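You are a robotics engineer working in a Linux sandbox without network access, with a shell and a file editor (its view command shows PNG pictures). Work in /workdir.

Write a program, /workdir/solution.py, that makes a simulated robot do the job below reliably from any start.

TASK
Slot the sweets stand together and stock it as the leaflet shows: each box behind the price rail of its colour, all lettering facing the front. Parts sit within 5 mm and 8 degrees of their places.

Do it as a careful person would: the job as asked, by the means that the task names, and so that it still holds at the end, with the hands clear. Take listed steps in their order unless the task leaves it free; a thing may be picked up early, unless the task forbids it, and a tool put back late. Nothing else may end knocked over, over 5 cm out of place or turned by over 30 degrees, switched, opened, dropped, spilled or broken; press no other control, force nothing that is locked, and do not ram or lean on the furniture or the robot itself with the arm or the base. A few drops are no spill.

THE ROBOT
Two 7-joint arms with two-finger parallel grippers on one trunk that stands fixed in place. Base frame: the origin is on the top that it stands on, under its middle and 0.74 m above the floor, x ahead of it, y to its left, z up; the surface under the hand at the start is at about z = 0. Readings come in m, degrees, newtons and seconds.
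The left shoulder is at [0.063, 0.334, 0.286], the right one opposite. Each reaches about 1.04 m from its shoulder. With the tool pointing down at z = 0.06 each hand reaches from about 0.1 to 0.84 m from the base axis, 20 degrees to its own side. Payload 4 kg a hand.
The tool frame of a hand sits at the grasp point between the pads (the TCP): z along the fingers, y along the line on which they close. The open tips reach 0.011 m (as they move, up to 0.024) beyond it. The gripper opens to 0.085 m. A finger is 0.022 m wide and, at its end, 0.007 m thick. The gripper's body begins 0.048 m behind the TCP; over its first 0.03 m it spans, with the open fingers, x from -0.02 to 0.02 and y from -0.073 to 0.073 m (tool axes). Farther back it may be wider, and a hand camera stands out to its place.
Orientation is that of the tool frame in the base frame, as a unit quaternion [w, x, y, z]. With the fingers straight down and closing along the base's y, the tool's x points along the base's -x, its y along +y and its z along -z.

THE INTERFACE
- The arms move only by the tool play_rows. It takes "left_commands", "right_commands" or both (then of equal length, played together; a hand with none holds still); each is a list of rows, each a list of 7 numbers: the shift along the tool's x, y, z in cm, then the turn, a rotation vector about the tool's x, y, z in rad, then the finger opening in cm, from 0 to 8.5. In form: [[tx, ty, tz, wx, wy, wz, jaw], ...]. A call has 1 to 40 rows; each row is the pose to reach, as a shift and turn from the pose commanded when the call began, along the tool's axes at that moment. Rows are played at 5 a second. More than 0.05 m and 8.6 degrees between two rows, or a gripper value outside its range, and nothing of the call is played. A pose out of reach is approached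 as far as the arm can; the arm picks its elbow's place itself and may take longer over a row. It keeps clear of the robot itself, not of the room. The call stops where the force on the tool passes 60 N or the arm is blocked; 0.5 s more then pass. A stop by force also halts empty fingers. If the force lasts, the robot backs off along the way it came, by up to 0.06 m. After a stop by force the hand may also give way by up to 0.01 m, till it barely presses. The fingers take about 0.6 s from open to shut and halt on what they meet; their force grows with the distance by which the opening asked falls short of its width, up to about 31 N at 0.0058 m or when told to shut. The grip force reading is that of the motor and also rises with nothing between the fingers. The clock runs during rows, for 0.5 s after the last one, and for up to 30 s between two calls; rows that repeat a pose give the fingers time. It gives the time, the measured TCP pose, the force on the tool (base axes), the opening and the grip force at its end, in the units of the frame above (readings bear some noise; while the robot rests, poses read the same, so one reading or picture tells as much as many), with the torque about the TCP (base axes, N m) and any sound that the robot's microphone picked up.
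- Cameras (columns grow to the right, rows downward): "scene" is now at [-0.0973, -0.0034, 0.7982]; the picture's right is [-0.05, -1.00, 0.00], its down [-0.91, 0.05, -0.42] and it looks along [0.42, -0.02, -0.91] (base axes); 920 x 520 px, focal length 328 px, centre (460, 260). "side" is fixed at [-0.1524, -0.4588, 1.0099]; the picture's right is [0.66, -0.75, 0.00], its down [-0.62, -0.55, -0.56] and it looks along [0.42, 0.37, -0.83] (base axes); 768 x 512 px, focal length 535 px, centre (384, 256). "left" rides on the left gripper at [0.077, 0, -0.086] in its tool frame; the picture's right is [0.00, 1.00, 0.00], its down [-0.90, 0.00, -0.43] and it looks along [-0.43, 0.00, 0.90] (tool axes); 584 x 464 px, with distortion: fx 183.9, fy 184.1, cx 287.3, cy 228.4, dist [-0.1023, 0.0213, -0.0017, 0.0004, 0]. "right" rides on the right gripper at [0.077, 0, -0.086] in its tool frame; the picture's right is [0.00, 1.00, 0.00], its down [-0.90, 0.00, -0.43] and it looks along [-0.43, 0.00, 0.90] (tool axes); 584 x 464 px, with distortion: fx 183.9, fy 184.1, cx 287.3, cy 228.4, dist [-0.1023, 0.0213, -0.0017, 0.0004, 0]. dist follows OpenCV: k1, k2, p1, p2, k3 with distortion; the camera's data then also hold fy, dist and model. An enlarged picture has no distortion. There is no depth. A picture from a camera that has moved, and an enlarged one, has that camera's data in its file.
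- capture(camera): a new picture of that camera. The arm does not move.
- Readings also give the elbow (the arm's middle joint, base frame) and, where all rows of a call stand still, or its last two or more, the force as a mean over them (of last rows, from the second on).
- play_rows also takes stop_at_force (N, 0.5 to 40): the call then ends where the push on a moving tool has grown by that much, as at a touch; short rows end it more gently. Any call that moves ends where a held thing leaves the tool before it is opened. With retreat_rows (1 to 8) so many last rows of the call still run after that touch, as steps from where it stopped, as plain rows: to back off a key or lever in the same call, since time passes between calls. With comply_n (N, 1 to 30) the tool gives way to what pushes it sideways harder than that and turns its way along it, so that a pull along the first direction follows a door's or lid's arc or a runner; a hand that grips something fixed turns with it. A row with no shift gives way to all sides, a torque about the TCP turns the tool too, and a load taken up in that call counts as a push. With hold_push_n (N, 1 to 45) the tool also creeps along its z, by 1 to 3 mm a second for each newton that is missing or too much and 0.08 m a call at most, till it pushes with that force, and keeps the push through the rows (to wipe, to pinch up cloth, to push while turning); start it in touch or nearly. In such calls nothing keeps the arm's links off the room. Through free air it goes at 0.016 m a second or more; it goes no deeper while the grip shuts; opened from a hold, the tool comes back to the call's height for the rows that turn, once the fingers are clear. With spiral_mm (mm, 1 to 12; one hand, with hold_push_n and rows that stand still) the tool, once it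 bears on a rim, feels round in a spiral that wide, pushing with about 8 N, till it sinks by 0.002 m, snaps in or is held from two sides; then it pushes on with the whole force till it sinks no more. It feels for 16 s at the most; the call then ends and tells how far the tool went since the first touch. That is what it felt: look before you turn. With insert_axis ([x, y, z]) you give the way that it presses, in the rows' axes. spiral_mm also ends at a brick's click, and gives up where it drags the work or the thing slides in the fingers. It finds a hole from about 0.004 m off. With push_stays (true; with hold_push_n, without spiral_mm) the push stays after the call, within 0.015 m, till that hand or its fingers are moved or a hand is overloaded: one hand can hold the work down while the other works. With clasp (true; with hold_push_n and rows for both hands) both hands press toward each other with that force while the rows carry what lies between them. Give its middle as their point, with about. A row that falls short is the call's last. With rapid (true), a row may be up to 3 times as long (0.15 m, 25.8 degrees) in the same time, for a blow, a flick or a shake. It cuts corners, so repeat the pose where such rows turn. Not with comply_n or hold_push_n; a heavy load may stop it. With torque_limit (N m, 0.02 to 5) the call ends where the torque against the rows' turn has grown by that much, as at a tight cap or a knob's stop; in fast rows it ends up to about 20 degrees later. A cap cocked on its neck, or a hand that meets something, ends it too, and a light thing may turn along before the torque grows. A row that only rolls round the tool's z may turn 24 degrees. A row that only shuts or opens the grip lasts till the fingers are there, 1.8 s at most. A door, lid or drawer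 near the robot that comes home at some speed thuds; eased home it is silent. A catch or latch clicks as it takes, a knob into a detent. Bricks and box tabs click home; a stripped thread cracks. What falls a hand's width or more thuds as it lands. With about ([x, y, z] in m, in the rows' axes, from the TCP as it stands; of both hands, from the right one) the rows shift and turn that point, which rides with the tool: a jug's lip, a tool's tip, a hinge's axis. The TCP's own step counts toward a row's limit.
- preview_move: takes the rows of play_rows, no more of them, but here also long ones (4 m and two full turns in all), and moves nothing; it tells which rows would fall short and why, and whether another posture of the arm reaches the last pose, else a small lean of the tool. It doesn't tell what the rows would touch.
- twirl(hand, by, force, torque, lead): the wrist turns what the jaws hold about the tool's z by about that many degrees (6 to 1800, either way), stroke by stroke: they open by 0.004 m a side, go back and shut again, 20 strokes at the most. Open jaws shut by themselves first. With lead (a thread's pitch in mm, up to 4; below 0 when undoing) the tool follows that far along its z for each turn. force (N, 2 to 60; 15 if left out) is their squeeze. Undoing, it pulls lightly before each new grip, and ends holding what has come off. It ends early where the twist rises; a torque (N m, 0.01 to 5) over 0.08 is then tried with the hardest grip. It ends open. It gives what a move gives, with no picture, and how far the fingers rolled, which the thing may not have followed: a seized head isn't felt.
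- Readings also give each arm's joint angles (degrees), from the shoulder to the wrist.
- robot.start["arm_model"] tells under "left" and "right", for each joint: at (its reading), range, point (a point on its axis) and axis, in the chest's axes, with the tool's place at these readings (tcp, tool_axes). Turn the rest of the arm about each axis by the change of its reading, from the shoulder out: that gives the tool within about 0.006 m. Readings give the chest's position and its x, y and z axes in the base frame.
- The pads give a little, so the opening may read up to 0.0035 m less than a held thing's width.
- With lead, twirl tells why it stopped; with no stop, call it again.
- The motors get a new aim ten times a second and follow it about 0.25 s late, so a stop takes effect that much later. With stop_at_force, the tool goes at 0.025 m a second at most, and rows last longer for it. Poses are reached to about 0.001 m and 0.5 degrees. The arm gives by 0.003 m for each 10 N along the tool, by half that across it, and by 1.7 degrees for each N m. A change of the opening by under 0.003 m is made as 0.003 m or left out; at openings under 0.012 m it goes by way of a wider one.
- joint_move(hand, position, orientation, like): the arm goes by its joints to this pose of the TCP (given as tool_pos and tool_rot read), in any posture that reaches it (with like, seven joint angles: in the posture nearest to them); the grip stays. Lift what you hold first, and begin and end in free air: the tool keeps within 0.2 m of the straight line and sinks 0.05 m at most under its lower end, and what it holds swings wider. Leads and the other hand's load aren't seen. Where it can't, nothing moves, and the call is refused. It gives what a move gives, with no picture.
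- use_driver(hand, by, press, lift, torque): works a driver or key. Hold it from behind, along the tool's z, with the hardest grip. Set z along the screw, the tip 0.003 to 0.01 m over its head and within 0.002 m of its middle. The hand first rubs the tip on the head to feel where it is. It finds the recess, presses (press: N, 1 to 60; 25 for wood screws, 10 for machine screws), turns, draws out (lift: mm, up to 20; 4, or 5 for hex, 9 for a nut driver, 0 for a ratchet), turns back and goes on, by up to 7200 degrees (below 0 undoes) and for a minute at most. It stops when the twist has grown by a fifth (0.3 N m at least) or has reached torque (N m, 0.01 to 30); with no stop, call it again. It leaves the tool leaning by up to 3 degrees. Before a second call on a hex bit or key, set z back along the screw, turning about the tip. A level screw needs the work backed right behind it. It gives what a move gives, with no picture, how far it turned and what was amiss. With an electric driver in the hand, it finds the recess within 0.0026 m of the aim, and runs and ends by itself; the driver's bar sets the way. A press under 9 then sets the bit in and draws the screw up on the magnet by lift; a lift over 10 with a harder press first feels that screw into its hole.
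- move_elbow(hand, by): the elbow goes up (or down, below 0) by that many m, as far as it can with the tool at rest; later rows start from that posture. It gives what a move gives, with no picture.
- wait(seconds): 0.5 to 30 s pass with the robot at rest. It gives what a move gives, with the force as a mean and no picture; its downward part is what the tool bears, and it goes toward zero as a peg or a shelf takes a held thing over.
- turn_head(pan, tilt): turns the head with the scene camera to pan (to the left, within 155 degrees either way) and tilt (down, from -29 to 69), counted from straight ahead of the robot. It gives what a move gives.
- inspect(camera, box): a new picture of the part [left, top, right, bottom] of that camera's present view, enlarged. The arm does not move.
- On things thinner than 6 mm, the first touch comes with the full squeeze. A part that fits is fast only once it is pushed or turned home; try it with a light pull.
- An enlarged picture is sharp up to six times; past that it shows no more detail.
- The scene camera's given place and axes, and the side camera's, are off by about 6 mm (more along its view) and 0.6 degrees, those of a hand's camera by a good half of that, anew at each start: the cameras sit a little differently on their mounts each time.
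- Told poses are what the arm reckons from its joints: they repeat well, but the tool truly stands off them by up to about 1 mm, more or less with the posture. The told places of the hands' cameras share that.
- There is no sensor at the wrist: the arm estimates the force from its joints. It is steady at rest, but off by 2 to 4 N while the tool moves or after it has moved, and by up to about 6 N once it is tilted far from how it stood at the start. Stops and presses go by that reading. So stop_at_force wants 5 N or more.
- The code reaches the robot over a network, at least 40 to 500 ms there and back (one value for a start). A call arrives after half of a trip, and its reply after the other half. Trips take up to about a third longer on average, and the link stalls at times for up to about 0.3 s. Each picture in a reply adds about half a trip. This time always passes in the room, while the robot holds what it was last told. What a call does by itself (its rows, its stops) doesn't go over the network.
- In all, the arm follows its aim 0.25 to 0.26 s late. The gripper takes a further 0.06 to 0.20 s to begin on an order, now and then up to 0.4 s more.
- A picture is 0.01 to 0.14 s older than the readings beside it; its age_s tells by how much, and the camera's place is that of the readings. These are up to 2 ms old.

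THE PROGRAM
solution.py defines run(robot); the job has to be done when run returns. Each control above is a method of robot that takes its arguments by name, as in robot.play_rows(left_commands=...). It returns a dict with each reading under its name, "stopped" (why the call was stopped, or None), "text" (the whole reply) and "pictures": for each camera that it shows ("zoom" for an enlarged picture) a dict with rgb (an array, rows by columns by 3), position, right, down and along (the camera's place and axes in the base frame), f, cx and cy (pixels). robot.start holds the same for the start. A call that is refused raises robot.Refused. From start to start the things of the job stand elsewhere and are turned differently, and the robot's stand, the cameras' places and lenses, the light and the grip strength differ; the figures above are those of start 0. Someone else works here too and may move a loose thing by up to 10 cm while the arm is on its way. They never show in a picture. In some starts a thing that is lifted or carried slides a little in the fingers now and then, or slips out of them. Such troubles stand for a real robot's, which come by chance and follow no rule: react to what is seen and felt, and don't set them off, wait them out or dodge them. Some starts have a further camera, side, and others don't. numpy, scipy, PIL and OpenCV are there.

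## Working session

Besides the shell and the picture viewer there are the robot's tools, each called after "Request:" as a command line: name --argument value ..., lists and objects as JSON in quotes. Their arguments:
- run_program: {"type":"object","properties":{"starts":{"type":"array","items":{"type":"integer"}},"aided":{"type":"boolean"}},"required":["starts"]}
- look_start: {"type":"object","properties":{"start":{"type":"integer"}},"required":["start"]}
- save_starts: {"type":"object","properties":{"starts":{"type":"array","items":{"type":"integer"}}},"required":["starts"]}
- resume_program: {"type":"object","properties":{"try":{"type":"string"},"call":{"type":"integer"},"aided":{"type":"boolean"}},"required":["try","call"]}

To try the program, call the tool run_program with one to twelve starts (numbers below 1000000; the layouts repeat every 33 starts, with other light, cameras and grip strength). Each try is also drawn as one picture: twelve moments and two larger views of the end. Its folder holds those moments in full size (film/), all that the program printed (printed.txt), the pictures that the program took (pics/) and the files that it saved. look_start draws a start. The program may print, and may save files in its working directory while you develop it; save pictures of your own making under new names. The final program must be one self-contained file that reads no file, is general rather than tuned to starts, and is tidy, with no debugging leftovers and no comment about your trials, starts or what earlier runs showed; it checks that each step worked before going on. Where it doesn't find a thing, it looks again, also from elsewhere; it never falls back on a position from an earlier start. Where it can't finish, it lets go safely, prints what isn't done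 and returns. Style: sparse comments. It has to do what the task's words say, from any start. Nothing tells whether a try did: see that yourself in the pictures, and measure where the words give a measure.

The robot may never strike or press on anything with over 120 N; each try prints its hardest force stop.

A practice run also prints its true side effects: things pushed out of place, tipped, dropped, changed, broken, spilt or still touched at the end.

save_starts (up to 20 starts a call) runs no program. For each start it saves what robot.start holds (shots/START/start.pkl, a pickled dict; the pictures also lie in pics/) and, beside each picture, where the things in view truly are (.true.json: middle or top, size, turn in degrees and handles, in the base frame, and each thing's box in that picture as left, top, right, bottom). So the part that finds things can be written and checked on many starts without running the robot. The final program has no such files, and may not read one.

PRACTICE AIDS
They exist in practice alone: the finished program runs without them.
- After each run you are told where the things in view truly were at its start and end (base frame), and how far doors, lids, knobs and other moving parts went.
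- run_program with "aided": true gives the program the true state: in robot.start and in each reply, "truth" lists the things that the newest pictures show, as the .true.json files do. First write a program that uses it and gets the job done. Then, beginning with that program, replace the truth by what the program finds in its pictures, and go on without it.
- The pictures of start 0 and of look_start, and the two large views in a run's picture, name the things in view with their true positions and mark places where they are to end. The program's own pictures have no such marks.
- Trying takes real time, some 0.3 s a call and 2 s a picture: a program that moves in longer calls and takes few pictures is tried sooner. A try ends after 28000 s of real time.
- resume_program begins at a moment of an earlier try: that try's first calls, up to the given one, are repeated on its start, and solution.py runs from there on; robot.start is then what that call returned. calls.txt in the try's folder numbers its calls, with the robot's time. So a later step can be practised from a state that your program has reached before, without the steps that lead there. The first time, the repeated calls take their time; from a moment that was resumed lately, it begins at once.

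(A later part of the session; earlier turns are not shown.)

View /workdir/m.png

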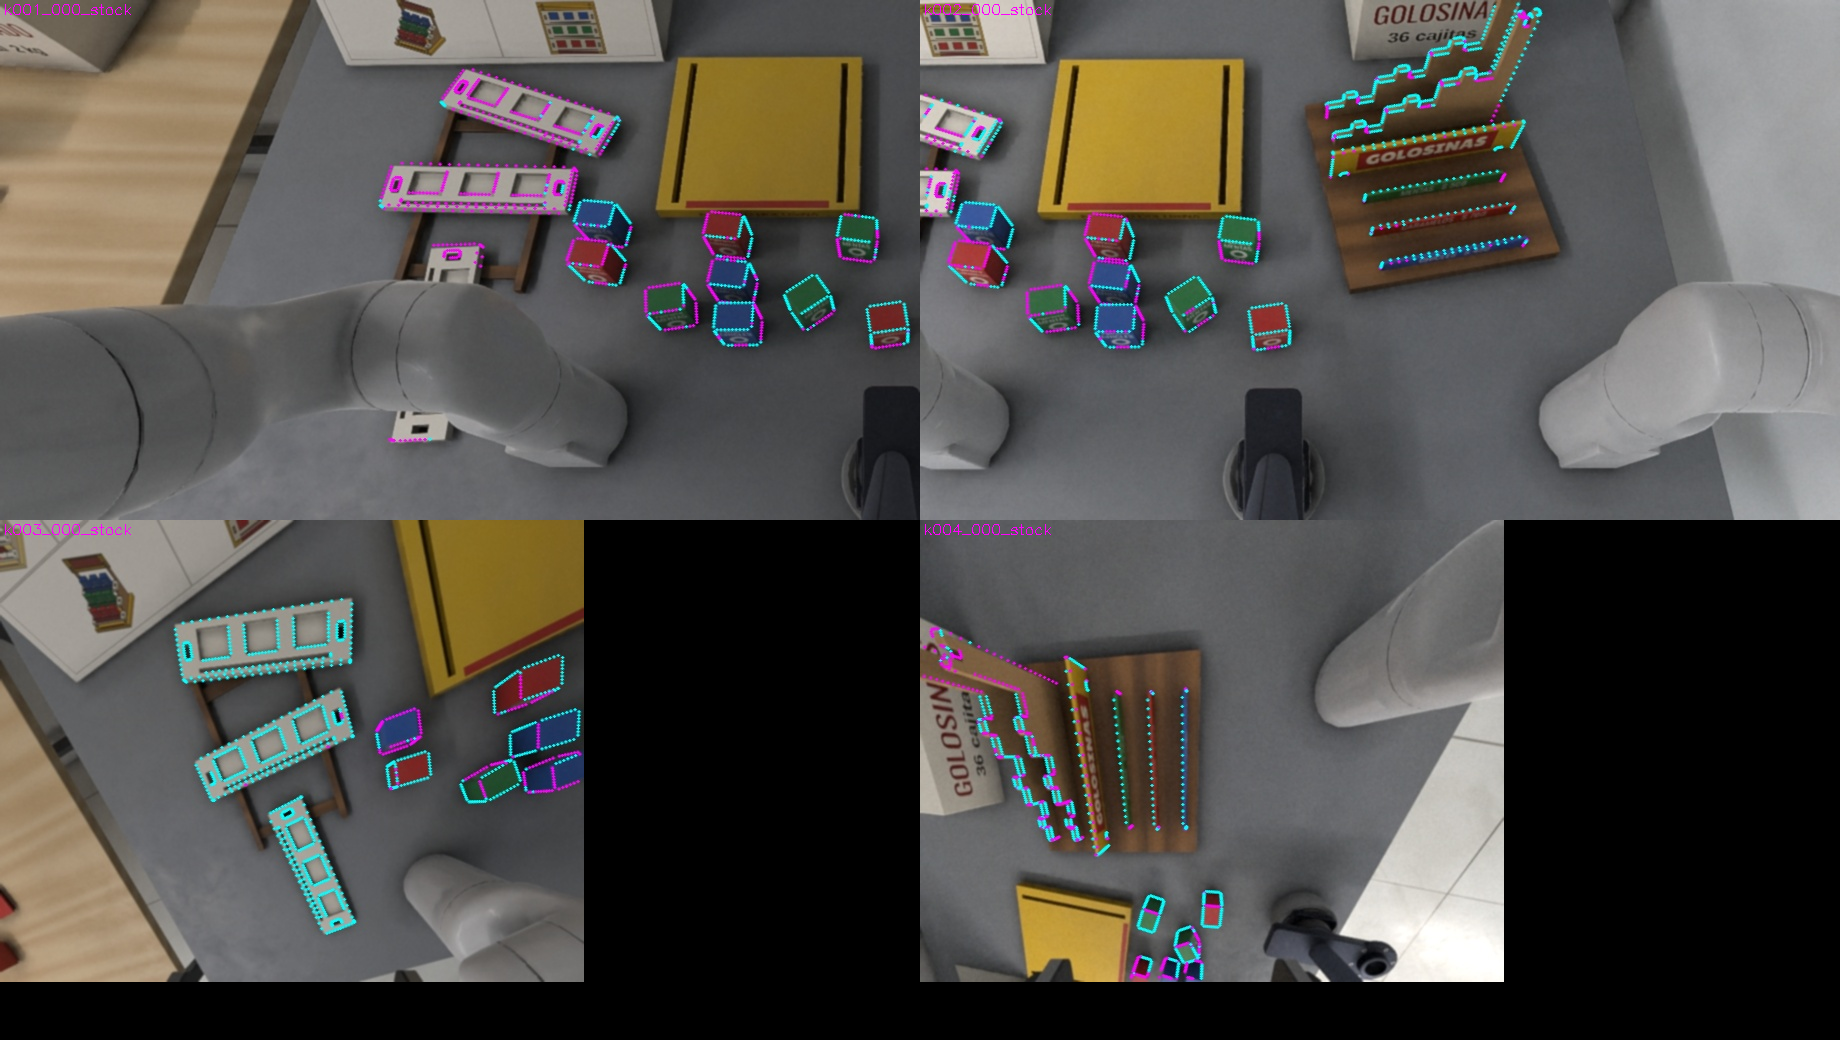

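```bash
cd /workdir && wc -l src/* && cat build.py && cat src/p1_geom.py
```

```text
   41 src/dev.py
  352 src/p1_geom.py
  345 src/p2_vision.py
  132 src/p3_robot.py
  226 src/p4_plan.py
  461 src/p5_job.py
    5 src/p9_run.py
 1562 total
import sys,re,glob
def source(dev=True):
    s='\n\n'.join(open(f).read() for f in sorted(glob.glob('/workdir/src/p*.py')))
    if not dev: s=''.join(l for l in s.splitlines(True) if not l.rstrip().endswith('#D'))
    return s
if __name__=='__main__':
    mode=sys.argv[1] if len(sys.argv)>1 else 'dev'
    if mode=='final': open('/workdir/solution.py','w').write(source(False))
    else:
        open('/workdir/sol.py','w').write(source()+'\n\ndef note(*a): pass\ndef keep(*a,**k): pass\n')
        if mode!='lib': open('/workdir/solution.py','w').write(source()+'\n\n'+open('/workdir/src/dev.py').read()+(open(sys.argv[2]).read() if len(sys.argv)>2 else ''))
"""Assembles and stocks the sweets stand. Lengths are in mm, angles in degrees, poses are 4x4 matrices."""
import itertools

import cv2
import numpy as np
from numpy.linalg import inv, norm
from scipy.spatial.transform import Rotation

HANDS = ('left', 'right')
X, Y, Z = np.eye(3)


# ---------------------------------------------------------------- geometry

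def pose(p=(0, 0, 0), R=None):
    T = np.eye(4)
    T[:3, 3] = p
    if R is not None:
        T[:3, :3] = R
    return T


def shift(x=0., y=0., z=0.):
    return pose((x, y, z))


def turn(axis, angle):
    return pose(R=Rotation.from_rotvec(np.radians(angle) * np.asarray(axis, float)).as_matrix())


def twist(v):
    """Pose (or poses) from a shift and a rotation vector."""
    v = np.asarray(v, float)
    T = np.zeros(v.shape[:-1] + (4, 4))
    T[..., :3, :3] = Rotation.from_rotvec(np.radians(v[..., 3:])).as_matrix()
    T[..., :3, 3] = v[..., :3]
    T[..., 3, 3] = 1
    return T


def untwist(T):
    return np.r_[T[:3, 3], np.degrees(Rotation.from_matrix(T[:3, :3]).as_rotvec())]


def apart(A, B):
    v = untwist(inv(A) @ B)
    return norm(v[:3]), norm(v[3:])


def apply(T, P):
    return np.asarray(P, float) @ T[:3, :3].T + T[:3, 3]


def unit(v):
    return v / np.maximum(norm(v, axis=-1, keepdims=True), 1e-9)


def heading(T):
    return np.degrees(np.arctan2(T[1, 0] - T[0, 1], T[0, 0] + T[1, 1]))


def flat(x, y, z, yaw):
    return shift(x, y, z) @ turn(Z, yaw)


def chain(a, b, n):
    """Spheres (x, y, z, radius) from a to b."""
    return np.linspace(np.asarray(a, float), np.asarray(b, float), n, axis=-2)


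class Solid:
    """A set of oriented boxes."""

    def __init__(self, c, R, h):
        self.c, self.R, self.h = c, R, h

    @classmethod
    def of(cls, *spans):
        s = np.array(spans, float).reshape(-1, 3, 2)
        return cls(s.mean(2), np.tile(np.eye(3), (len(s), 1, 1)), abs(s[..., 1] - s[..., 0]) / 2)

    @classmethod
    def join(cls, solids):
        solids = [cls.of(), *solids]
        return cls(*(np.concatenate([getattr(s, k) for s in solids]) for k in 'cRh'))

    def at(self, T):
        T = np.reshape(T, (-1, 1, 4, 4))
        c = (T[..., :3, :3] @ self.c[..., None])[..., 0] + T[..., :3, 3]
        return Solid(c.reshape(-1, 3), (T[..., :3, :3] @ self.R).reshape(-1, 3, 3), np.tile(self.h, (len(T), 1)))

    def grown(self, by):
        return Solid(self.c, self.R, np.maximum(self.h + by, .1))

    def corners(self):
        signs = np.array(list(itertools.product((-1, 1), repeat=3)))
        return (self.c[:, None] + (signs * self.h[:, None]) @ self.R.transpose(0, 2, 1)).reshape(-1, 3)

    def local(self, P):
        return (P[None] - self.c[:, None]) @ self.R

    def distance(self, P):
        """Signed distance of each point from each box."""
        q = abs(self.local(P)) - self.h[:, None]
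        return norm(np.maximum(q, 0), axis=2) + np.minimum(q.max(2), 0)

    def gap_to_spheres(self, S):
        return (self.distance(S[:, :3]) - S[:, 3]).min(initial=np.inf)

    def gap(self, other, enough=40.):
        j, i = np.nonzero(other.distance(self.c) - norm(self.h, axis=1) < enough)
        if not len(i):
            return enough
        A, B = self.R[i], other.R[j]
        a, b = A.transpose(0, 2, 1), B.transpose(0, 2, 1)
        axes = np.concatenate([a, b, unit(np.cross(a[:, :, None], b[:, None]).reshape(-1, 9, 3))], 1)
        sep = (abs(axes @ (other.c[j] - self.c[i])[..., None]) - abs(axes @ A) @ self.h[i][..., None]
               - abs(axes @ B) @ other.h[j][..., None])[..., 0]
        sep[norm(axes, axis=2) < .5] = -np.inf
        return min(enough, sep.max(1).min())

    def hides(self, eye, P):
        o = self.local(eye[None])
        d = self.local(P) - o
        d = np.where(abs(d) < 1e-9, 1e-9, d)
        mid, half = -o / d, self.h[:, None] / abs(d)
        near, far = (mid - half).max(2), (mid + half).min(2)
        return ((near < far) & (near > 0) & (near < 1)).any(0)


def spheres_hide(S, eye, P):
    d = P - eye
    length = norm(d, axis=1)
    c = S[:, :3] - eye
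    along = np.clip(c @ (d / length[:, None]).T, 0, length)
    return (((c ** 2).sum(1)[:, None] - along ** 2 < S[:, 3:] ** 2) & (along > 0)).any(0)


def sphere_gap(A, B):
    return (norm(A[:, None, :3] - B[:, :3], axis=2) - A[:, 3:] - B[:, 3]).min()


# ---------------------------------------------------------------- the parts
# Each part's frame is the stand's: x from the front to the back, z up, the origin in the middle of its foot.
# An edge is its two ends, the normals of its two faces and the widths of those faces.

BASE_TOP, SLOT_DEPTH, SIDE_Y = 22., 14., 98.
STEP_X, STEP_Z, TAB_HEIGHT = (-72., -12., 48.), (30., 66., 102.), 15.
POST_X, POST_TOP, HEADER_FOOT = 91., 200., 170.
SHELF_TOP, GROOVE_X, GROOVE_DEPTH = 12., -21.5, 8.
POCKET_X, POCKET_PITCH, POCKET_DEPTH = 5., 62., 6.
ROW_COLOURS = ('red', 'green', 'blue')


def edge(a, b, n1, n2, w1, w2):
    return np.r_[a, b, n1, n2, w1, w2]


def prism(outline, u, v, thickness):
    """Edges of a plate whose outline runs counter-clockwise in the u-v plane."""
    P = np.array(outline, float) @ [u, v]
    w = np.cross(u, v)
    d = np.roll(P, -1, 0) - P
    n, length, half = np.cross(unit(d), w), norm(d, axis=1), w * thickness / 2
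    edges = []
    for i, p in enumerate(P):
        if length[i] > 5:
            edges += [edge(p + s * half, p + d[i] + s * half, n[i], s * w, thickness, 20) for s in (-1, 1)]
        if np.cross(d[i - 1], d[i]) @ w > 0:
            edges.append(edge(p - half, p + half, n[i - 1], n[i], length[i - 1], length[i]))
    return edges


def block(x, y, z):
    return prism([(-x / 2, 0), (x / 2, 0), (x / 2, z), (-x / 2, z)], X, Z, y)


def rim(x0, x1, y0, y1, z, depth):
    """Edges round a recess in a top face; one without depth is a printed patch."""
    P = np.array([(x0, y0, z), (x1, y0, z), (x1, y1, z), (x0, y1, z)], float)
    return [edge(a, b, Z, np.cross(Z, unit(b - a)), 20, depth) for a, b in zip(P, np.roll(P, -1, 0))]


def side_outline():
    out = [(-102, 0), (102, 0), (102, POST_TOP), (96.8, POST_TOP), (94.3, 196), (94.3, 185), (87.7, 185),
           (87.7, 196), (85.2, POST_TOP), (80, POST_TOP), (80, STEP_Z[2])]
    for x, z, below in zip(STEP_X[::-1], STEP_Z[::-1], (STEP_Z[1], STEP_Z[0], None)):
        top = z + TAB_HEIGHT
        out += [(x + 8, z), (x + 8, top - 1.5), (x + 6.5, top), (x - 6.5, top), (x - 8, top - 1.5), (x - 8, z),
                (x - 30, z)] + ([(x - 30, below)] if below else [])
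    return out


def header_outline():
    out = [(-115, 0)]
    for y in (-SIDE_Y, SIDE_Y):
        out += [(y - 6.8, 0), (y - 4.8, 3), (y - 4.8, 15), (y + 4.8, 15), (y + 4.8, 3), (y + 6.8, 0)]
    return out + [(115, 0), (115, 62), (-115, 62)]


class Shape:
    def __init__(self, edges, *spans):
        self.solid = Solid.of(*spans)
        corners = self.solid.corners()
        self.size = np.ptp(corners, axis=0)
        self.centre = corners.min(0) + self.size / 2
        edges = np.array(edges)
        lengths = norm(edges[:, 3:6] - edges[:, :3], axis=1)
        counts = np.clip(np.round(1.4 * np.sqrt(lengths)), 3, 18).astype(int)
        t = np.concatenate([(np.arange(n) + 1) / (n + 1) for n in counts])[:, None]
        e = np.repeat(edges, counts, 0)
        self.points = e[:, :3] * (1 - t) + e[:, 3:6] * t
        self.along = unit(e[:, 3:6] - e[:, :3])
        self.normals = e[:, 6:12].reshape(-1, 2, 3)
        self.widths = e[:, 12:]
        self.index = np.repeat(np.arange(len(edges)), counts)  #D
        self.edges = edges  #D


SHAPES = {
    'base': Shape(block(224, 240, BASE_TOP) + rim(-110, -100, -85, 85, BASE_TOP, 0)
                  + [e for y in (-SIDE_Y, SIDE_Y) for e in rim(-102.7, 102.7, y - 4.6, y + 4.6, BASE_TOP, SLOT_DEPTH)],
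                  (-112, 112, -120, 120, 0, BASE_TOP)),
    'side': Shape(prism(side_outline(), X, Z, 8),
                  *[(x - 30, 102, -4, 4, 0, z) for x, z in zip(STEP_X, STEP_Z)],
                  *[(x - 8, x + 8, -4, 4, z, z + TAB_HEIGHT) for x, z in zip(STEP_X, STEP_Z)],
                  (80, 102, -4, 4, 102, 185), (80, 86, -4, 4, 185, POST_TOP), (96, 102, -4, 4, 185, POST_TOP)),
    'shelf': Shape(block(56, 220, SHELF_TOP) + rim(-24, -19, -85.7, 85.7, SHELF_TOP, GROOVE_DEPTH)
                   + [e for y in (-SIDE_Y, SIDE_Y) for e in rim(-8.7, 8.7, y - 4.75, y + 4.75, SHELF_TOP, SHELF_TOP)]
                   + [e for y in (-POCKET_PITCH, 0, POCKET_PITCH)
                      for e in rim(-11.15, 21.15, y - 21.15, y + 21.15, SHELF_TOP, POCKET_DEPTH)],
                   (-28, 28, -110, 110, 0, SHELF_TOP)),
    'header': Shape(prism(header_outline(), Y, Z, 5), (-2.5, 2.5, -115, 115, 15, 62), (-2.5, 2.5, -91, 91, 0, 15),
                    (-2.5, 2.5, -115, -105, 0, 15), (-2.5, 2.5, 105, 115, 0, 15)),
    'rail': Shape(block(4, 170, 26), (-2, 2, -85, 85, 0, 26)),
    'box': Shape(block(30, 40, 56), (-15, 15, -20, 20, 0, 56)),
}


class Part:
    def __init__(self, kind, colour, T):
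        self.kind, self.colour, self.T = kind, colour, T
        self.shape = SHAPES[kind]
        self.seat = None

    def __str__(self):
        return f'{self.colour} {self.kind}'

    def solid(self):
        return self.shape.solid.at(self.T)

    def centre(self):
        return apply(self.T, self.shape.centre)


# ---------------------------------------------------------------- the robot's body

MAST = np.vstack([chain((0, 0, 10, 48), (0, 0, 100, 42), 3), chain((50, 0, 55, 32), (50, 0, 95, 32), 2),
                  chain((-18, 0, 120, 30), (-155, 0, 740, 27), 22), [(-130, 0, 820, 90)]])


def tip_reach(width):
    """How far the fingertips stand beyond the tool's origin at this opening."""
    return np.interp(width, (24, 40, 56, 70, 85), (24, 22.5, 20, 16.5, 11))


def hand_solid(width):
    w, tip = width / 2, tip_reach(width)
    ky, kz = (np.interp(width, (0, 24, 40, 56, 85), v) for v in ((62, 66, 67.5, 68.5, 69), (-62, -69, -74, -79, -87)))
    spans = [(-19.5, 19.5, -25, 25, -70, -46), (-19.5, 19.5, -42, 42, -100, -62), (-38, 38, -38, 38, -170, -100),
             (-55, -31, -15, 15, -120, -83), (64, 100, -14, 14, -115, -83), (35, 70, -10, 10, -125, -100),
             (35, 80, -47, 47, -170, -135), (-19.5, 19.5, -w - 16, w + 16, -70, tip - 45)]
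    link = np.array([0, ky - w - 32, kz - tip + 48])
    links = []
    for s in (-1, 1):
        spans += [(-11, 11, s * w, s * (w + 7.5), tip - 8, tip), (-11, 11, s * w, s * (w + 13), tip - 40, tip - 6),
                  (-14, 14, s * w, s * (w + 30), tip - 54, tip - 40), (-14, 14, s * 20, s * (ky - 3), kz - 9, kz + 6)]
        slant = turn(X, -s * np.degrees(np.arctan2(link[1], link[2])))
        links.append(Solid.of((-14, 14, -7, 7, -4, norm(link) + 4)).at(shift(0, s * (w + 25), tip - 48) @ slant))
    return Solid.join([Solid.of(*spans), *links])


class Kinematics:
    def __init__(self, start, hand):
        model = start['arm_model'][hand]
        chest = pose(1000 * np.array(start['chest position']), np.array(start['chest axes']).T)
        self.zero = np.array(model['at'])
        self.limit = np.array(model['range'])
        self.points = apply(chest, 1000 * np.array(model['point']))
        self.axes = unit(np.array(model['axis']) @ chest[:3, :3].T)
        self.hats = np.array([np.cross(np.eye(3), a) for a in self.axes])
        self.tool = chest @ pose(1000 * np.array(model['tcp']),
                                 Rotation.from_matrix(np.array(model['tool_axes']).T).as_matrix())

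    def forward(self, q):
        """Tool poses, joint points and joint axes for rows of joint angles."""
        d = np.radians(np.atleast_2d(q) - self.zero)[..., None, None]
        steps = np.eye(3) + np.sin(d) * self.hats + (1 - np.cos(d)) * (self.hats @ self.hats)
        M = np.tile(np.eye(4), (len(d), 1, 1))
        P, A = np.empty((2, len(d), 7, 3))
        for i in range(7):
            P[:, i] = M[:, :3, :3] @ self.points[i] + M[:, :3, 3]
            A[:, i] = M[:, :3, :3] @ self.axes[i]
            M[:, :3, :3] = M[:, :3, :3] @ steps[:, i]
            M[:, :3, 3] = P[:, i] - M[:, :3, :3] @ self.points[i]
        return M @ self.tool, P, A

    def solve(self, T, q, keep_swivel=False, rounds=14):
        """Joint angles near q that reach T, and whether they do."""
        q = np.array(q, float, ndmin=2)
        for _ in range(rounds):
            now, P, A = self.forward(q)
            spin = Rotation.from_matrix(T[..., :3, :3] @ now[:, :3, :3].transpose(0, 2, 1)).as_rotvec()
            e = np.c_[T[..., :3, 3] - now[:, :3, 3], 300 * spin]
            if abs(e).max() < .1:
                break
            J = np.concatenate([np.cross(A, now[:, None, :3, 3] - P), 300 * A], 2)
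            if keep_swivel:
                J[:, 2] = 0
            step = (J @ np.linalg.solve(J.transpose(0, 2, 1) @ J + 30 * np.eye(6), e[..., None]))[..., 0]
            q += np.degrees(step * np.minimum(1, .6 / np.maximum(abs(step).max(1, keepdims=True), 1e-9)))
        return q, norm(e, axis=1) < .5

    def margin(self, q):
        """Degrees to the nearest joint limit or stretched-out elbow."""
        q = np.atleast_2d(q)
        return np.minimum(np.minimum(q - self.limit[:, 0], self.limit[:, 1] - q).min(1), q[:, 3] - 12)

    def postures(self, T):
        wrist = apply(T, (0, 0, -309)) - self.points[1]
        if not 245 < norm(wrist) < 730:
            return np.zeros((0, 7))
        swivels = np.array([0, -20, 20, -40, 40, -65, 65])
        q = np.tile([np.degrees(np.arctan2(wrist[1], wrist[0])) * np.sign(self.axes[0, 2]), 20, 0, 95, 0, 60, 0],
                    (len(swivels), 1))
        q[:, 2] = swivels
        now, _, A = self.forward(q)
        x = now[:, :3, 0]
        q[:, 6] = np.degrees(np.arctan2((np.cross(x, T[:3, 0]) * A[:, 6]).sum(1), x @ T[:3, 0]))
        q, ok = self.solve(T, q, keep_swivel=True)
        q = (q[ok] + 180) % 360 - 180
        return q[self.margin(q) > 3]

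    def spheres(self, q):
        """The column, the upper arm, the forearm and the wrist as spheres, for each row of q."""
        P = self.forward(q)[1]

        def at(i, r):
            return np.c_[P[:, i], np.full(len(P), r)]
        foot = at(0, 48) * (1, 1, 0, 1)
        return np.concatenate([chain(foot, at(0, 48), 5), chain(at(0, 50), at(1, 64), 4), chain(at(1, 54), at(3, 54), 10),
                               chain(at(3, 52), at(5, 46), 8), chain(at(5, 48), at(6, 44), 5)], 1)
```

```bash
cd /workdir && cat src/p2_vision.py
```

```text
# ---------------------------------------------------------------- vision

TONES = {
    'yellow': lambda r, g, b: (np.minimum(r, g) - 1.6 * b) / .6,
    'red': lambda r, g, b: (r - 1.6 * np.maximum(g, b)) / .5,
    'green': lambda r, g, b: (g - np.maximum(1.3 * r, 1.1 * b)) / .3,
    'blue': lambda r, g, b: (b - 1.35 * np.maximum(r, g)) / .4,
    'tan': lambda r, g, b: np.minimum(r - 1.1 * b, np.minimum(5 * (b - .28 * r), 6 * (g - .58 * r))) / .45,
    'white': lambda r, g, b: np.log(np.minimum(np.minimum(r, g), b) + .15) / .55 + 3,
}
RANDOM = np.random.default_rng(0)


def sample(image, uv):
    shape = uv.shape[:-1]
    uv = uv.reshape(-1, shape[-1], 2).astype(np.float32)
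    out = cv2.remap(image, uv, None, cv2.INTER_LINEAR, borderMode=cv2.BORDER_REPLICATE)
    return out.reshape(shape + image.shape[2:])


def told_pose(picture):
    axes = np.array([picture['right'], picture['down'], picture['along']]).T
    return pose(1000 * np.array(picture['position']), Rotation.from_matrix(axes).as_matrix())


class Camera:
    def __init__(self, picture):
        self.lens = {k: v for k, v in picture.items() if k != 'rgb'}
        self.size = picture['rgb'].shape[1::-1]
        self.offset = np.eye(4)
        rgb = picture['rgb'][::4, ::4].reshape(-1, 3).astype(float)
        rgb = rgb[(rgb.min(1) > 50) & (rgb.max(1) < 240)]
        self.gains = np.ones(3)
        for spread in (.3, .15):
            even = rgb * self.gains
            grey = rgb[np.ptp(even, axis=1) < spread * even.max(1)]
            if len(grey) > 100:
                self.gains = 1 / np.median(grey / grey.mean(1, keepdims=True), 0)

    def frame(self, local):
        """The box in the camera's own picture round points given in its frame."""
        lens = self.lens
        xy = np.clip(local[:, :2] / np.maximum(local[:, 2:], 20), -1.7, 1.7)
        k, r2 = lens.get('dist', (0, 0)), np.minimum((xy ** 2).sum(1, keepdims=True), 4)
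        uv = xy * (1 + k[0] * r2 + k[1] * r2 ** 2) * lens['f'] + (lens['cx'], lens['cy'])
        size = np.array(self.size)
        lo = np.clip(uv.min(0) - 6, 0, size - 60)
        hi = np.clip(uv.max(0) + 6, lo + 58, size - 1)
        return [int(v) for v in (*lo, *hi)]


class View:
    """An undistorted picture, with the robot's body as it stood then."""

    def __init__(self, picture, camera, hands, arms):
        self.told = told_pose(picture)
        self.T = self.told @ camera.offset
        self.f, self.middle = picture['f'], np.array([picture['cx'], picture['cy']])
        self.size = np.array(picture['rgb'].shape[1::-1])
        self.hands, self.arms = hands.grown(1.5), arms
        rgb = (picture['rgb'] * camera.gains).astype(np.float32)
        level = np.clip(np.percentile(rgb[::4, ::4].max(2), 60), 70, 130)
        self.rgb = cv2.GaussianBlur(rgb / np.float32(level), (0, 0), .8)
        self.cache = {}

    @property
    def eye(self):
        return self.T[:3, 3]

    def local(self, P):
        return (P - self.eye) @ self.T[:3, :3]

    def project(self, P):
        c = self.local(P)
        return c[..., :2] / np.maximum(c[..., 2:], 1) * self.f + self.middle

    def contains(self, uv, border=3):
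        return ((uv > border) & (uv < self.size - 1 - border)).all(-1)

    def scale(self, p):
        """Pixels to a mm at the point p."""
        return self.f / max(self.local(p)[2], 30)

    def shows(self, P, scenery):
        ok = self.contains(self.project(P)) & (self.local(P)[:, 2] > 30)
        near = P[ok] + .6 * unit(self.eye - P[ok])
        ok[ok] = ~(Solid.join([self.hands, scenery]).hides(self.eye, near) | spheres_hide(self.arms, self.eye, near))
        return ok

    def tone(self, colour):
        if colour not in self.cache:
            self.cache[colour] = np.maximum(TONES[colour](*self.rgb.transpose(2, 0, 1)), 0)
        return self.cache[colour]

    def slopes(self, colour, blur):
        blur = round(float(np.clip(blur, .7, 8)), 1)
        if (colour, blur) not in self.cache:
            soft = cv2.GaussianBlur(self.tone(colour), (0, 0), blur)
            self.cache[colour, blur] = np.dstack(np.gradient(soft)[::-1]) * np.float32(2.5 * np.hypot(blur, 1.2))
        return self.cache[colour, blur]

    def open_mask(self, scenery=None):
        """Where neither the robot nor the given scenery is in the picture."""
        if 'open' not in self.cache:
            u, v = np.meshgrid(*(np.arange(2.5, n, 6) for n in self.size))
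            rays = np.c_[(np.c_[u.ravel(), v.ravel()] - self.middle) / self.f, np.ones(u.size)]
            far = 3000 * rays @ self.T[:3, :3].T
            self.cache['open'] = far, u.shape, (self.hands.hides(self.eye, self.eye + far)
                                                | spheres_hide(self.arms, self.eye, self.eye + far))
        far, shape, hidden = self.cache['open']
        if scenery is not None:
            hidden = hidden | scenery.hides(self.eye, self.eye + far)
        return cv2.resize(np.float32(~hidden.reshape(shape)), None, fx=6, fy=6)

    def from_above(self, image, z, area, step):
        """The image laid on the level z; rows run along x and columns along y."""
        x, y = np.meshgrid(np.arange(area[0], area[1], step), np.arange(area[2], area[3], step), indexing='ij')
        uv = self.project(np.dstack([x, y, np.full(x.shape, z)]))
        return sample(image, uv) * self.contains(uv, 0)


class Outline:
    """Points on the edges that a view should show of a part; normals point to the side with more of its colour."""

    def __init__(self, view, part, scenery):
        shape, R = part.shape, part.T[:3, :3]
        P, normals = apply(part.T, shape.points), shape.normals @ R.T
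        facing = (normals * unit(view.eye - P)[:, None]).sum(2)
        printed = shape.widths[:, 1] == 0
        seen = (facing * np.maximum(shape.widths, .1) * view.scale(part.centre()) > 1.2)
        seen[printed, 1] = False
        up = normals[..., 2]
        crease = seen.all(1)
        wide = (facing * shape.widths).min(1) * view.scale(part.centre()) > 3
        owner = np.where(crease, up.argmax(1), seen.argmax(1))
        use = seen.any(1) & (~crease | (wide & (abs(up[:, 0] - up[:, 1]) > .5)))
        use[use] = view.shows(P[use], Solid.join([scenery, part.solid().grown(-.25)]))
        self.view, self.part, self.points = view, part, shape.points[use]
        self.index = shape.index[use]  #D
        P, inward = P[use], -normals[use, 1 - owner[use]]
        uv = view.project(P)
        t = unit(view.project(P + shape.along[use] @ R.T) - uv)
        n = t[:, ::-1] * (1, -1)
        self.normals = n * np.sign(((view.project(P + inward) - uv) * n).sum(1))[:, None]
        self.weights = np.where(crease[use], .4, 1.)

    def world(self):
        return apply(self.part.T, self.points)

    def score(self, moves, blur):
        """How well the picture's edges agree after each of these moves of the part."""
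        if not len(self.points):
            return np.zeros(len(moves))
        every = len(self.points) // 160 + 1
        P = self.world()[::every] @ moves[:, :3, :3].transpose(0, 2, 1) + moves[:, None, :3, 3]
        slopes = self.view.slopes(self.part.colour, blur * self.view.scale(self.part.centre()))
        rise = (sample(slopes, self.view.project(P)) * self.normals[::every]).sum(2)
        return np.tanh(2.5 * rise) @ self.weights[::every] * every

    def match(self, reach):
        """The distance in pixels from each point to the nearest fitting edge, and how clear that edge is."""
        view = self.view
        reach = max(1.5, reach * view.scale(self.part.centre()))
        steps = np.arange(-np.ceil(reach) - 2, np.ceil(reach) + 2.1, .5)
        line = view.project(self.world())[:, None] + self.normals[:, None] * steps[:, None]
        rgb, tone = sample(view.rgb, line), sample(view.tone(self.part.colour), line)
        change = norm(rgb[:, 3:-1] - rgb[:, 1:-3], axis=2)
        rise = np.tanh(5 * (tone[:, 4:] - tone[:, :-4]))[:, 1:-1]
        a, b, c = change[:, :-2], change[:, 1:-1], change[:, 2:]
        steps = steps[3:-3]
        clear = (b >= a) * (b > c) * np.maximum(rise, 0)
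        i, k = np.arange(len(line)), (clear * np.sqrt(b) * np.exp(-(steps / reach) ** 2)).argmax(1)
        a, b, c = a[i, k], b[i, k], c[i, k]
        return steps[k] + .25 * np.clip((a - c) / np.minimum(a - 2 * b + c, -1e-6), -2, 2), clear[i, k]

    def support(self):
        """The weight of the points that lie on an edge, and of all of them."""
        if not len(self.points):
            return 0., 0.
        off, clear = self.match(1.)
        near = abs(off) < max(1., .7 * self.view.scale(self.part.centre()))
        return float(self.weights @ (near * np.clip(3 * clear - .3, 0, 1))), float(self.weights.sum())


class Freedom:
    """A small unknown move, shared by parts or by views, with its likely size along and about the pivot's axes."""

    def __init__(self, members, sigma, pivot=None):
        self.members, self.sigma, self.v = members, np.array(sigma, float), np.zeros(6)
        self.pivots = [m.T if pivot is None else pivot for m in members]

    @classmethod
    def of(cls, part, sigma):
        return cls([part], sigma, part.T @ shift(*part.shape.centre))

    def moves(self, v, i=0):
        return self.pivots[i] @ twist(v) @ inv(self.pivots[i])

    def take(self, v):
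        for i, member in enumerate(self.members):
            member.T = self.moves(v, i) @ member.T
        self.v += v


def search(outlines, freedom, spread, blurs=(2., 1.2, .7)):
    """Moves the freedom's parts to where their edges agree best within the spread."""
    spread = np.array(spread, float)
    best = np.zeros((1, 6))
    for i, blur in enumerate(blurs):
        if i == 0:
            v = RANDOM.uniform(-1, 1, (3000, 6)) * spread * RANDOM.choice([.4, 1, 1], (3000, 1))
        else:
            v = best[RANDOM.integers(len(best), size=900)] + RANDOM.normal(size=(900, 6)) * spread * .2 / i ** 1.5
        v = np.vstack([best, v])
        score = sum(o.score(freedom.moves(v), blur) for o in outlines)
        score *= 1 - .03 * ((v / np.maximum(spread, 1e-3)) ** 2).sum(1)
        best = v[np.argsort(-score)[:10]]
    freedom.take(best[0])


def refine(outlines, freedoms, reaches=(2., 1.2, .8)):
    """Robust least squares of the freedoms on the edges found."""
    outlines = [o for o in outlines if len(o.points)]
    prior = 1 / np.maximum(np.concatenate([f.sigma for f in freedoms]), 1e-3) ** 2
    for reach in reaches if outlines else ():
        rows, offs, clears, sigmas, scales = [], [], [], [], []
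        for o in outlines:
            view, P = o.view, o.world()
            c = view.local(P)
            pull = np.c_[o.normals, -(o.normals * c[:, :2]).sum(1) / c[:, 2]] * view.f / c[:, 2:] @ view.T[:3, :3].T
            J = np.zeros((len(P), len(freedoms), 6))
            for k, freedom in enumerate(freedoms):
                for member, F in zip(freedom.members, freedom.pivots):
                    if member is o.part or member is view:
                        row = np.c_[pull @ F[:3, :3], np.radians(np.cross(P - F[:3, 3], pull)) @ F[:3, :3]]
                        J[:, k] = -row if member is view else row
            off, clear = o.match(reach)
            rows.append(J.reshape(len(P), -1))
            offs.append(off)
            clears.append(clear * o.weights)
            sigmas.append(np.hypot(.5, .25 * view.f / c[:, 2]))
            scales.append(np.maximum(.5, .4 * reach * view.f / c[:, 2]))
        J, off, clear, sigma, scale = map(np.concatenate, (rows, offs, clears, sigmas, scales))
        sofar, step = np.concatenate([f.v for f in freedoms]), np.zeros(len(prior))
        for _ in range(6):
            w = clear / sigma ** 2 / (1 + ((off - J @ step) / scale) ** 2) ** 1.5
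            step = np.linalg.solve(J.T * w @ J + np.diag(prior), J.T @ (w * off) - prior * sofar)
        for freedom, v in zip(freedoms, step.reshape(-1, 6)):
            freedom.take(v)


def agreement(outlines):
    """The share of the outline that lies on edges, and the amount."""
    on, whole = np.sum([o.support() for o in outlines], 0)
    return on / max(whole, 1), on


def locate(part, view, scenery, spread, sigma=None):
    """Fits a part that is within the spread of where it is thought to be."""
    freedom = Freedom.of(part, spread if sigma is None else sigma)
    search([Outline(view, part, scenery)], freedom, spread)
    for reaches in ((2., 1.4), (1., .8)):
        refine([Outline(view, part, scenery)], [freedom], reaches)
    return agreement([Outline(view, part, scenery)])


def oblong(length, width, yaw, step):
    n = int(np.hypot(length, width) / 2 / step) + 2
    x, y = np.mgrid[-n:n + 1, -n:n + 1] * step
    c, s = np.cos(np.radians(yaw)), np.sin(np.radians(yaw))
    return abs(c * x + s * y) - width / 2, abs(c * y - s * x) - length / 2


# Levels at which the colour must show, then the footprint along y and x, and the foot's height.
FOOTPRINTS = {'base': ((22,), 240, 224, 0), 'shelf': ((18,), 220, 56, 8), 'header': ((66,), 230, 5, 6),
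              'rail': ((34,), 170, 5, 10), 'box': ((6, 28, 50), 26, 26, 0)}


def guesses(view, kind, colour, area, ignored, count):
    """Rough poses at which the view shows the part's footprint in its colour."""
    levels, length, width, foot = FOOTPRINTS[kind]
    step = 4. if kind == 'base' else 3.
    tone, clear = view.tone(colour), view.open_mask(ignored)
    seen = view.from_above(clear, levels[-1], area, step) > .9
    if not seen.any():
        return []
    if colour == 'white':
        tone = tone - np.percentile(view.from_above(tone, 0, area, step)[seen], 40)
        mask = np.clip(1.6 * tone - .3, 0, 1)
    else:
        size = int(7 * view.f / view.eye[2]) | 1
        mask = cv2.morphologyEx(np.clip(4 * tone - .4, 0, 1), cv2.MORPH_CLOSE, np.ones((size, size)))
    cover = np.float32(np.min([view.from_above(mask, z, area, step) for z in levels], 0) * seen)
    yaws = (0,) if kind == 'box' else np.arange(-45, 45, 3.) if kind == 'base' else np.arange(-90, 90, 4.)
    best, best_yaw = np.full(cover.shape, -9., np.float32), np.zeros(cover.shape)
    for yaw in yaws:
        across, along = oblong(length, width, yaw, step)
        out = np.maximum(across, along)
        inside = np.clip(.5 - out / step, 0, 1)
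        ring = (along > 3) & (along < 30) & (across < 0) if width < 10 else (out > 3) & (out < 12)
        kernel = inside / inside.sum() - (0 if kind == 'box' else .8) * ring / ring.sum()
        if width < 10:
            behind = (across > 4) & (across < 10) & (along < 0)
            kernel -= .5 * behind / behind.sum()
        score = cv2.filter2D(cover, -1, np.float32(kernel), borderType=cv2.BORDER_CONSTANT)
        best_yaw[score > best] = yaw
        best = np.maximum(best, score)
    found = []
    x, y = np.mgrid[:best.shape[0], :best.shape[1]] * step + np.array(area[::2])[:, None, None]
    while len(found) < count and best.max() > .25:
        i = np.unravel_index(best.argmax(), best.shape)
        T = flat(x[i], y[i], foot, best_yaw[i])
        found.append(T)
        u, v = (x - x[i]) * T[0, 0] + (y - y[i]) * T[1, 0], (y - y[i]) * T[0, 0] - (x - x[i]) * T[1, 0]
        best[(abs(u) < max(25, .9 * width)) & (abs(v) < max(25, .6 * length))] = -9
    return found


def settle(kind, colour, T, view, scenery):
    """Fits a part to a rough pose; gives the part, the share of its outline that is found, and the amount."""
    if kind == 'box':
        starts, spread = [T @ turn(Z, a) for a in range(0, 180, 12)], (12, 12, 0, 0, 0, 7)
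    elif kind in ('shelf', 'base'):
        starts, spread = [T @ turn(Z, a) for a in range(0, 360, 180 if kind == 'shelf' else 90)], (9, 14, 0, 0, 0, 4)
    else:
        starts, spread = [T], (9, 14, 0, 0, 0, 4)
    parts = [Part(kind, colour, start) for start in starts]
    if kind == 'box':
        moves = RANDOM.uniform(-1, 1, (250, 6)) * spread

        def promise(part):
            outline = Outline(view, part, scenery)
            return outline.score(Freedom.of(part, spread).moves(moves), 2.).max() / (outline.weights.sum() + 10)
        parts = sorted(parts, key=promise)[-3:]
    results = []
    for part in parts:
        result = locate(part, view, scenery, spread, np.add(spread, (0, 0, 1, .15, .15, 0)))
        if kind == 'shelf':
            result = locate(part, view, scenery, (4, 4, 6, 5, 14, 1.5))
        results.append((part, *result))
    return max(results, key=lambda r: r[1] * r[2])


def detect(view, kind, colour, area, scenery, ignored, count):
    return [settle(kind, colour, T, view, scenery) for T in guesses(view, kind, colour, area, ignored, count)]
```

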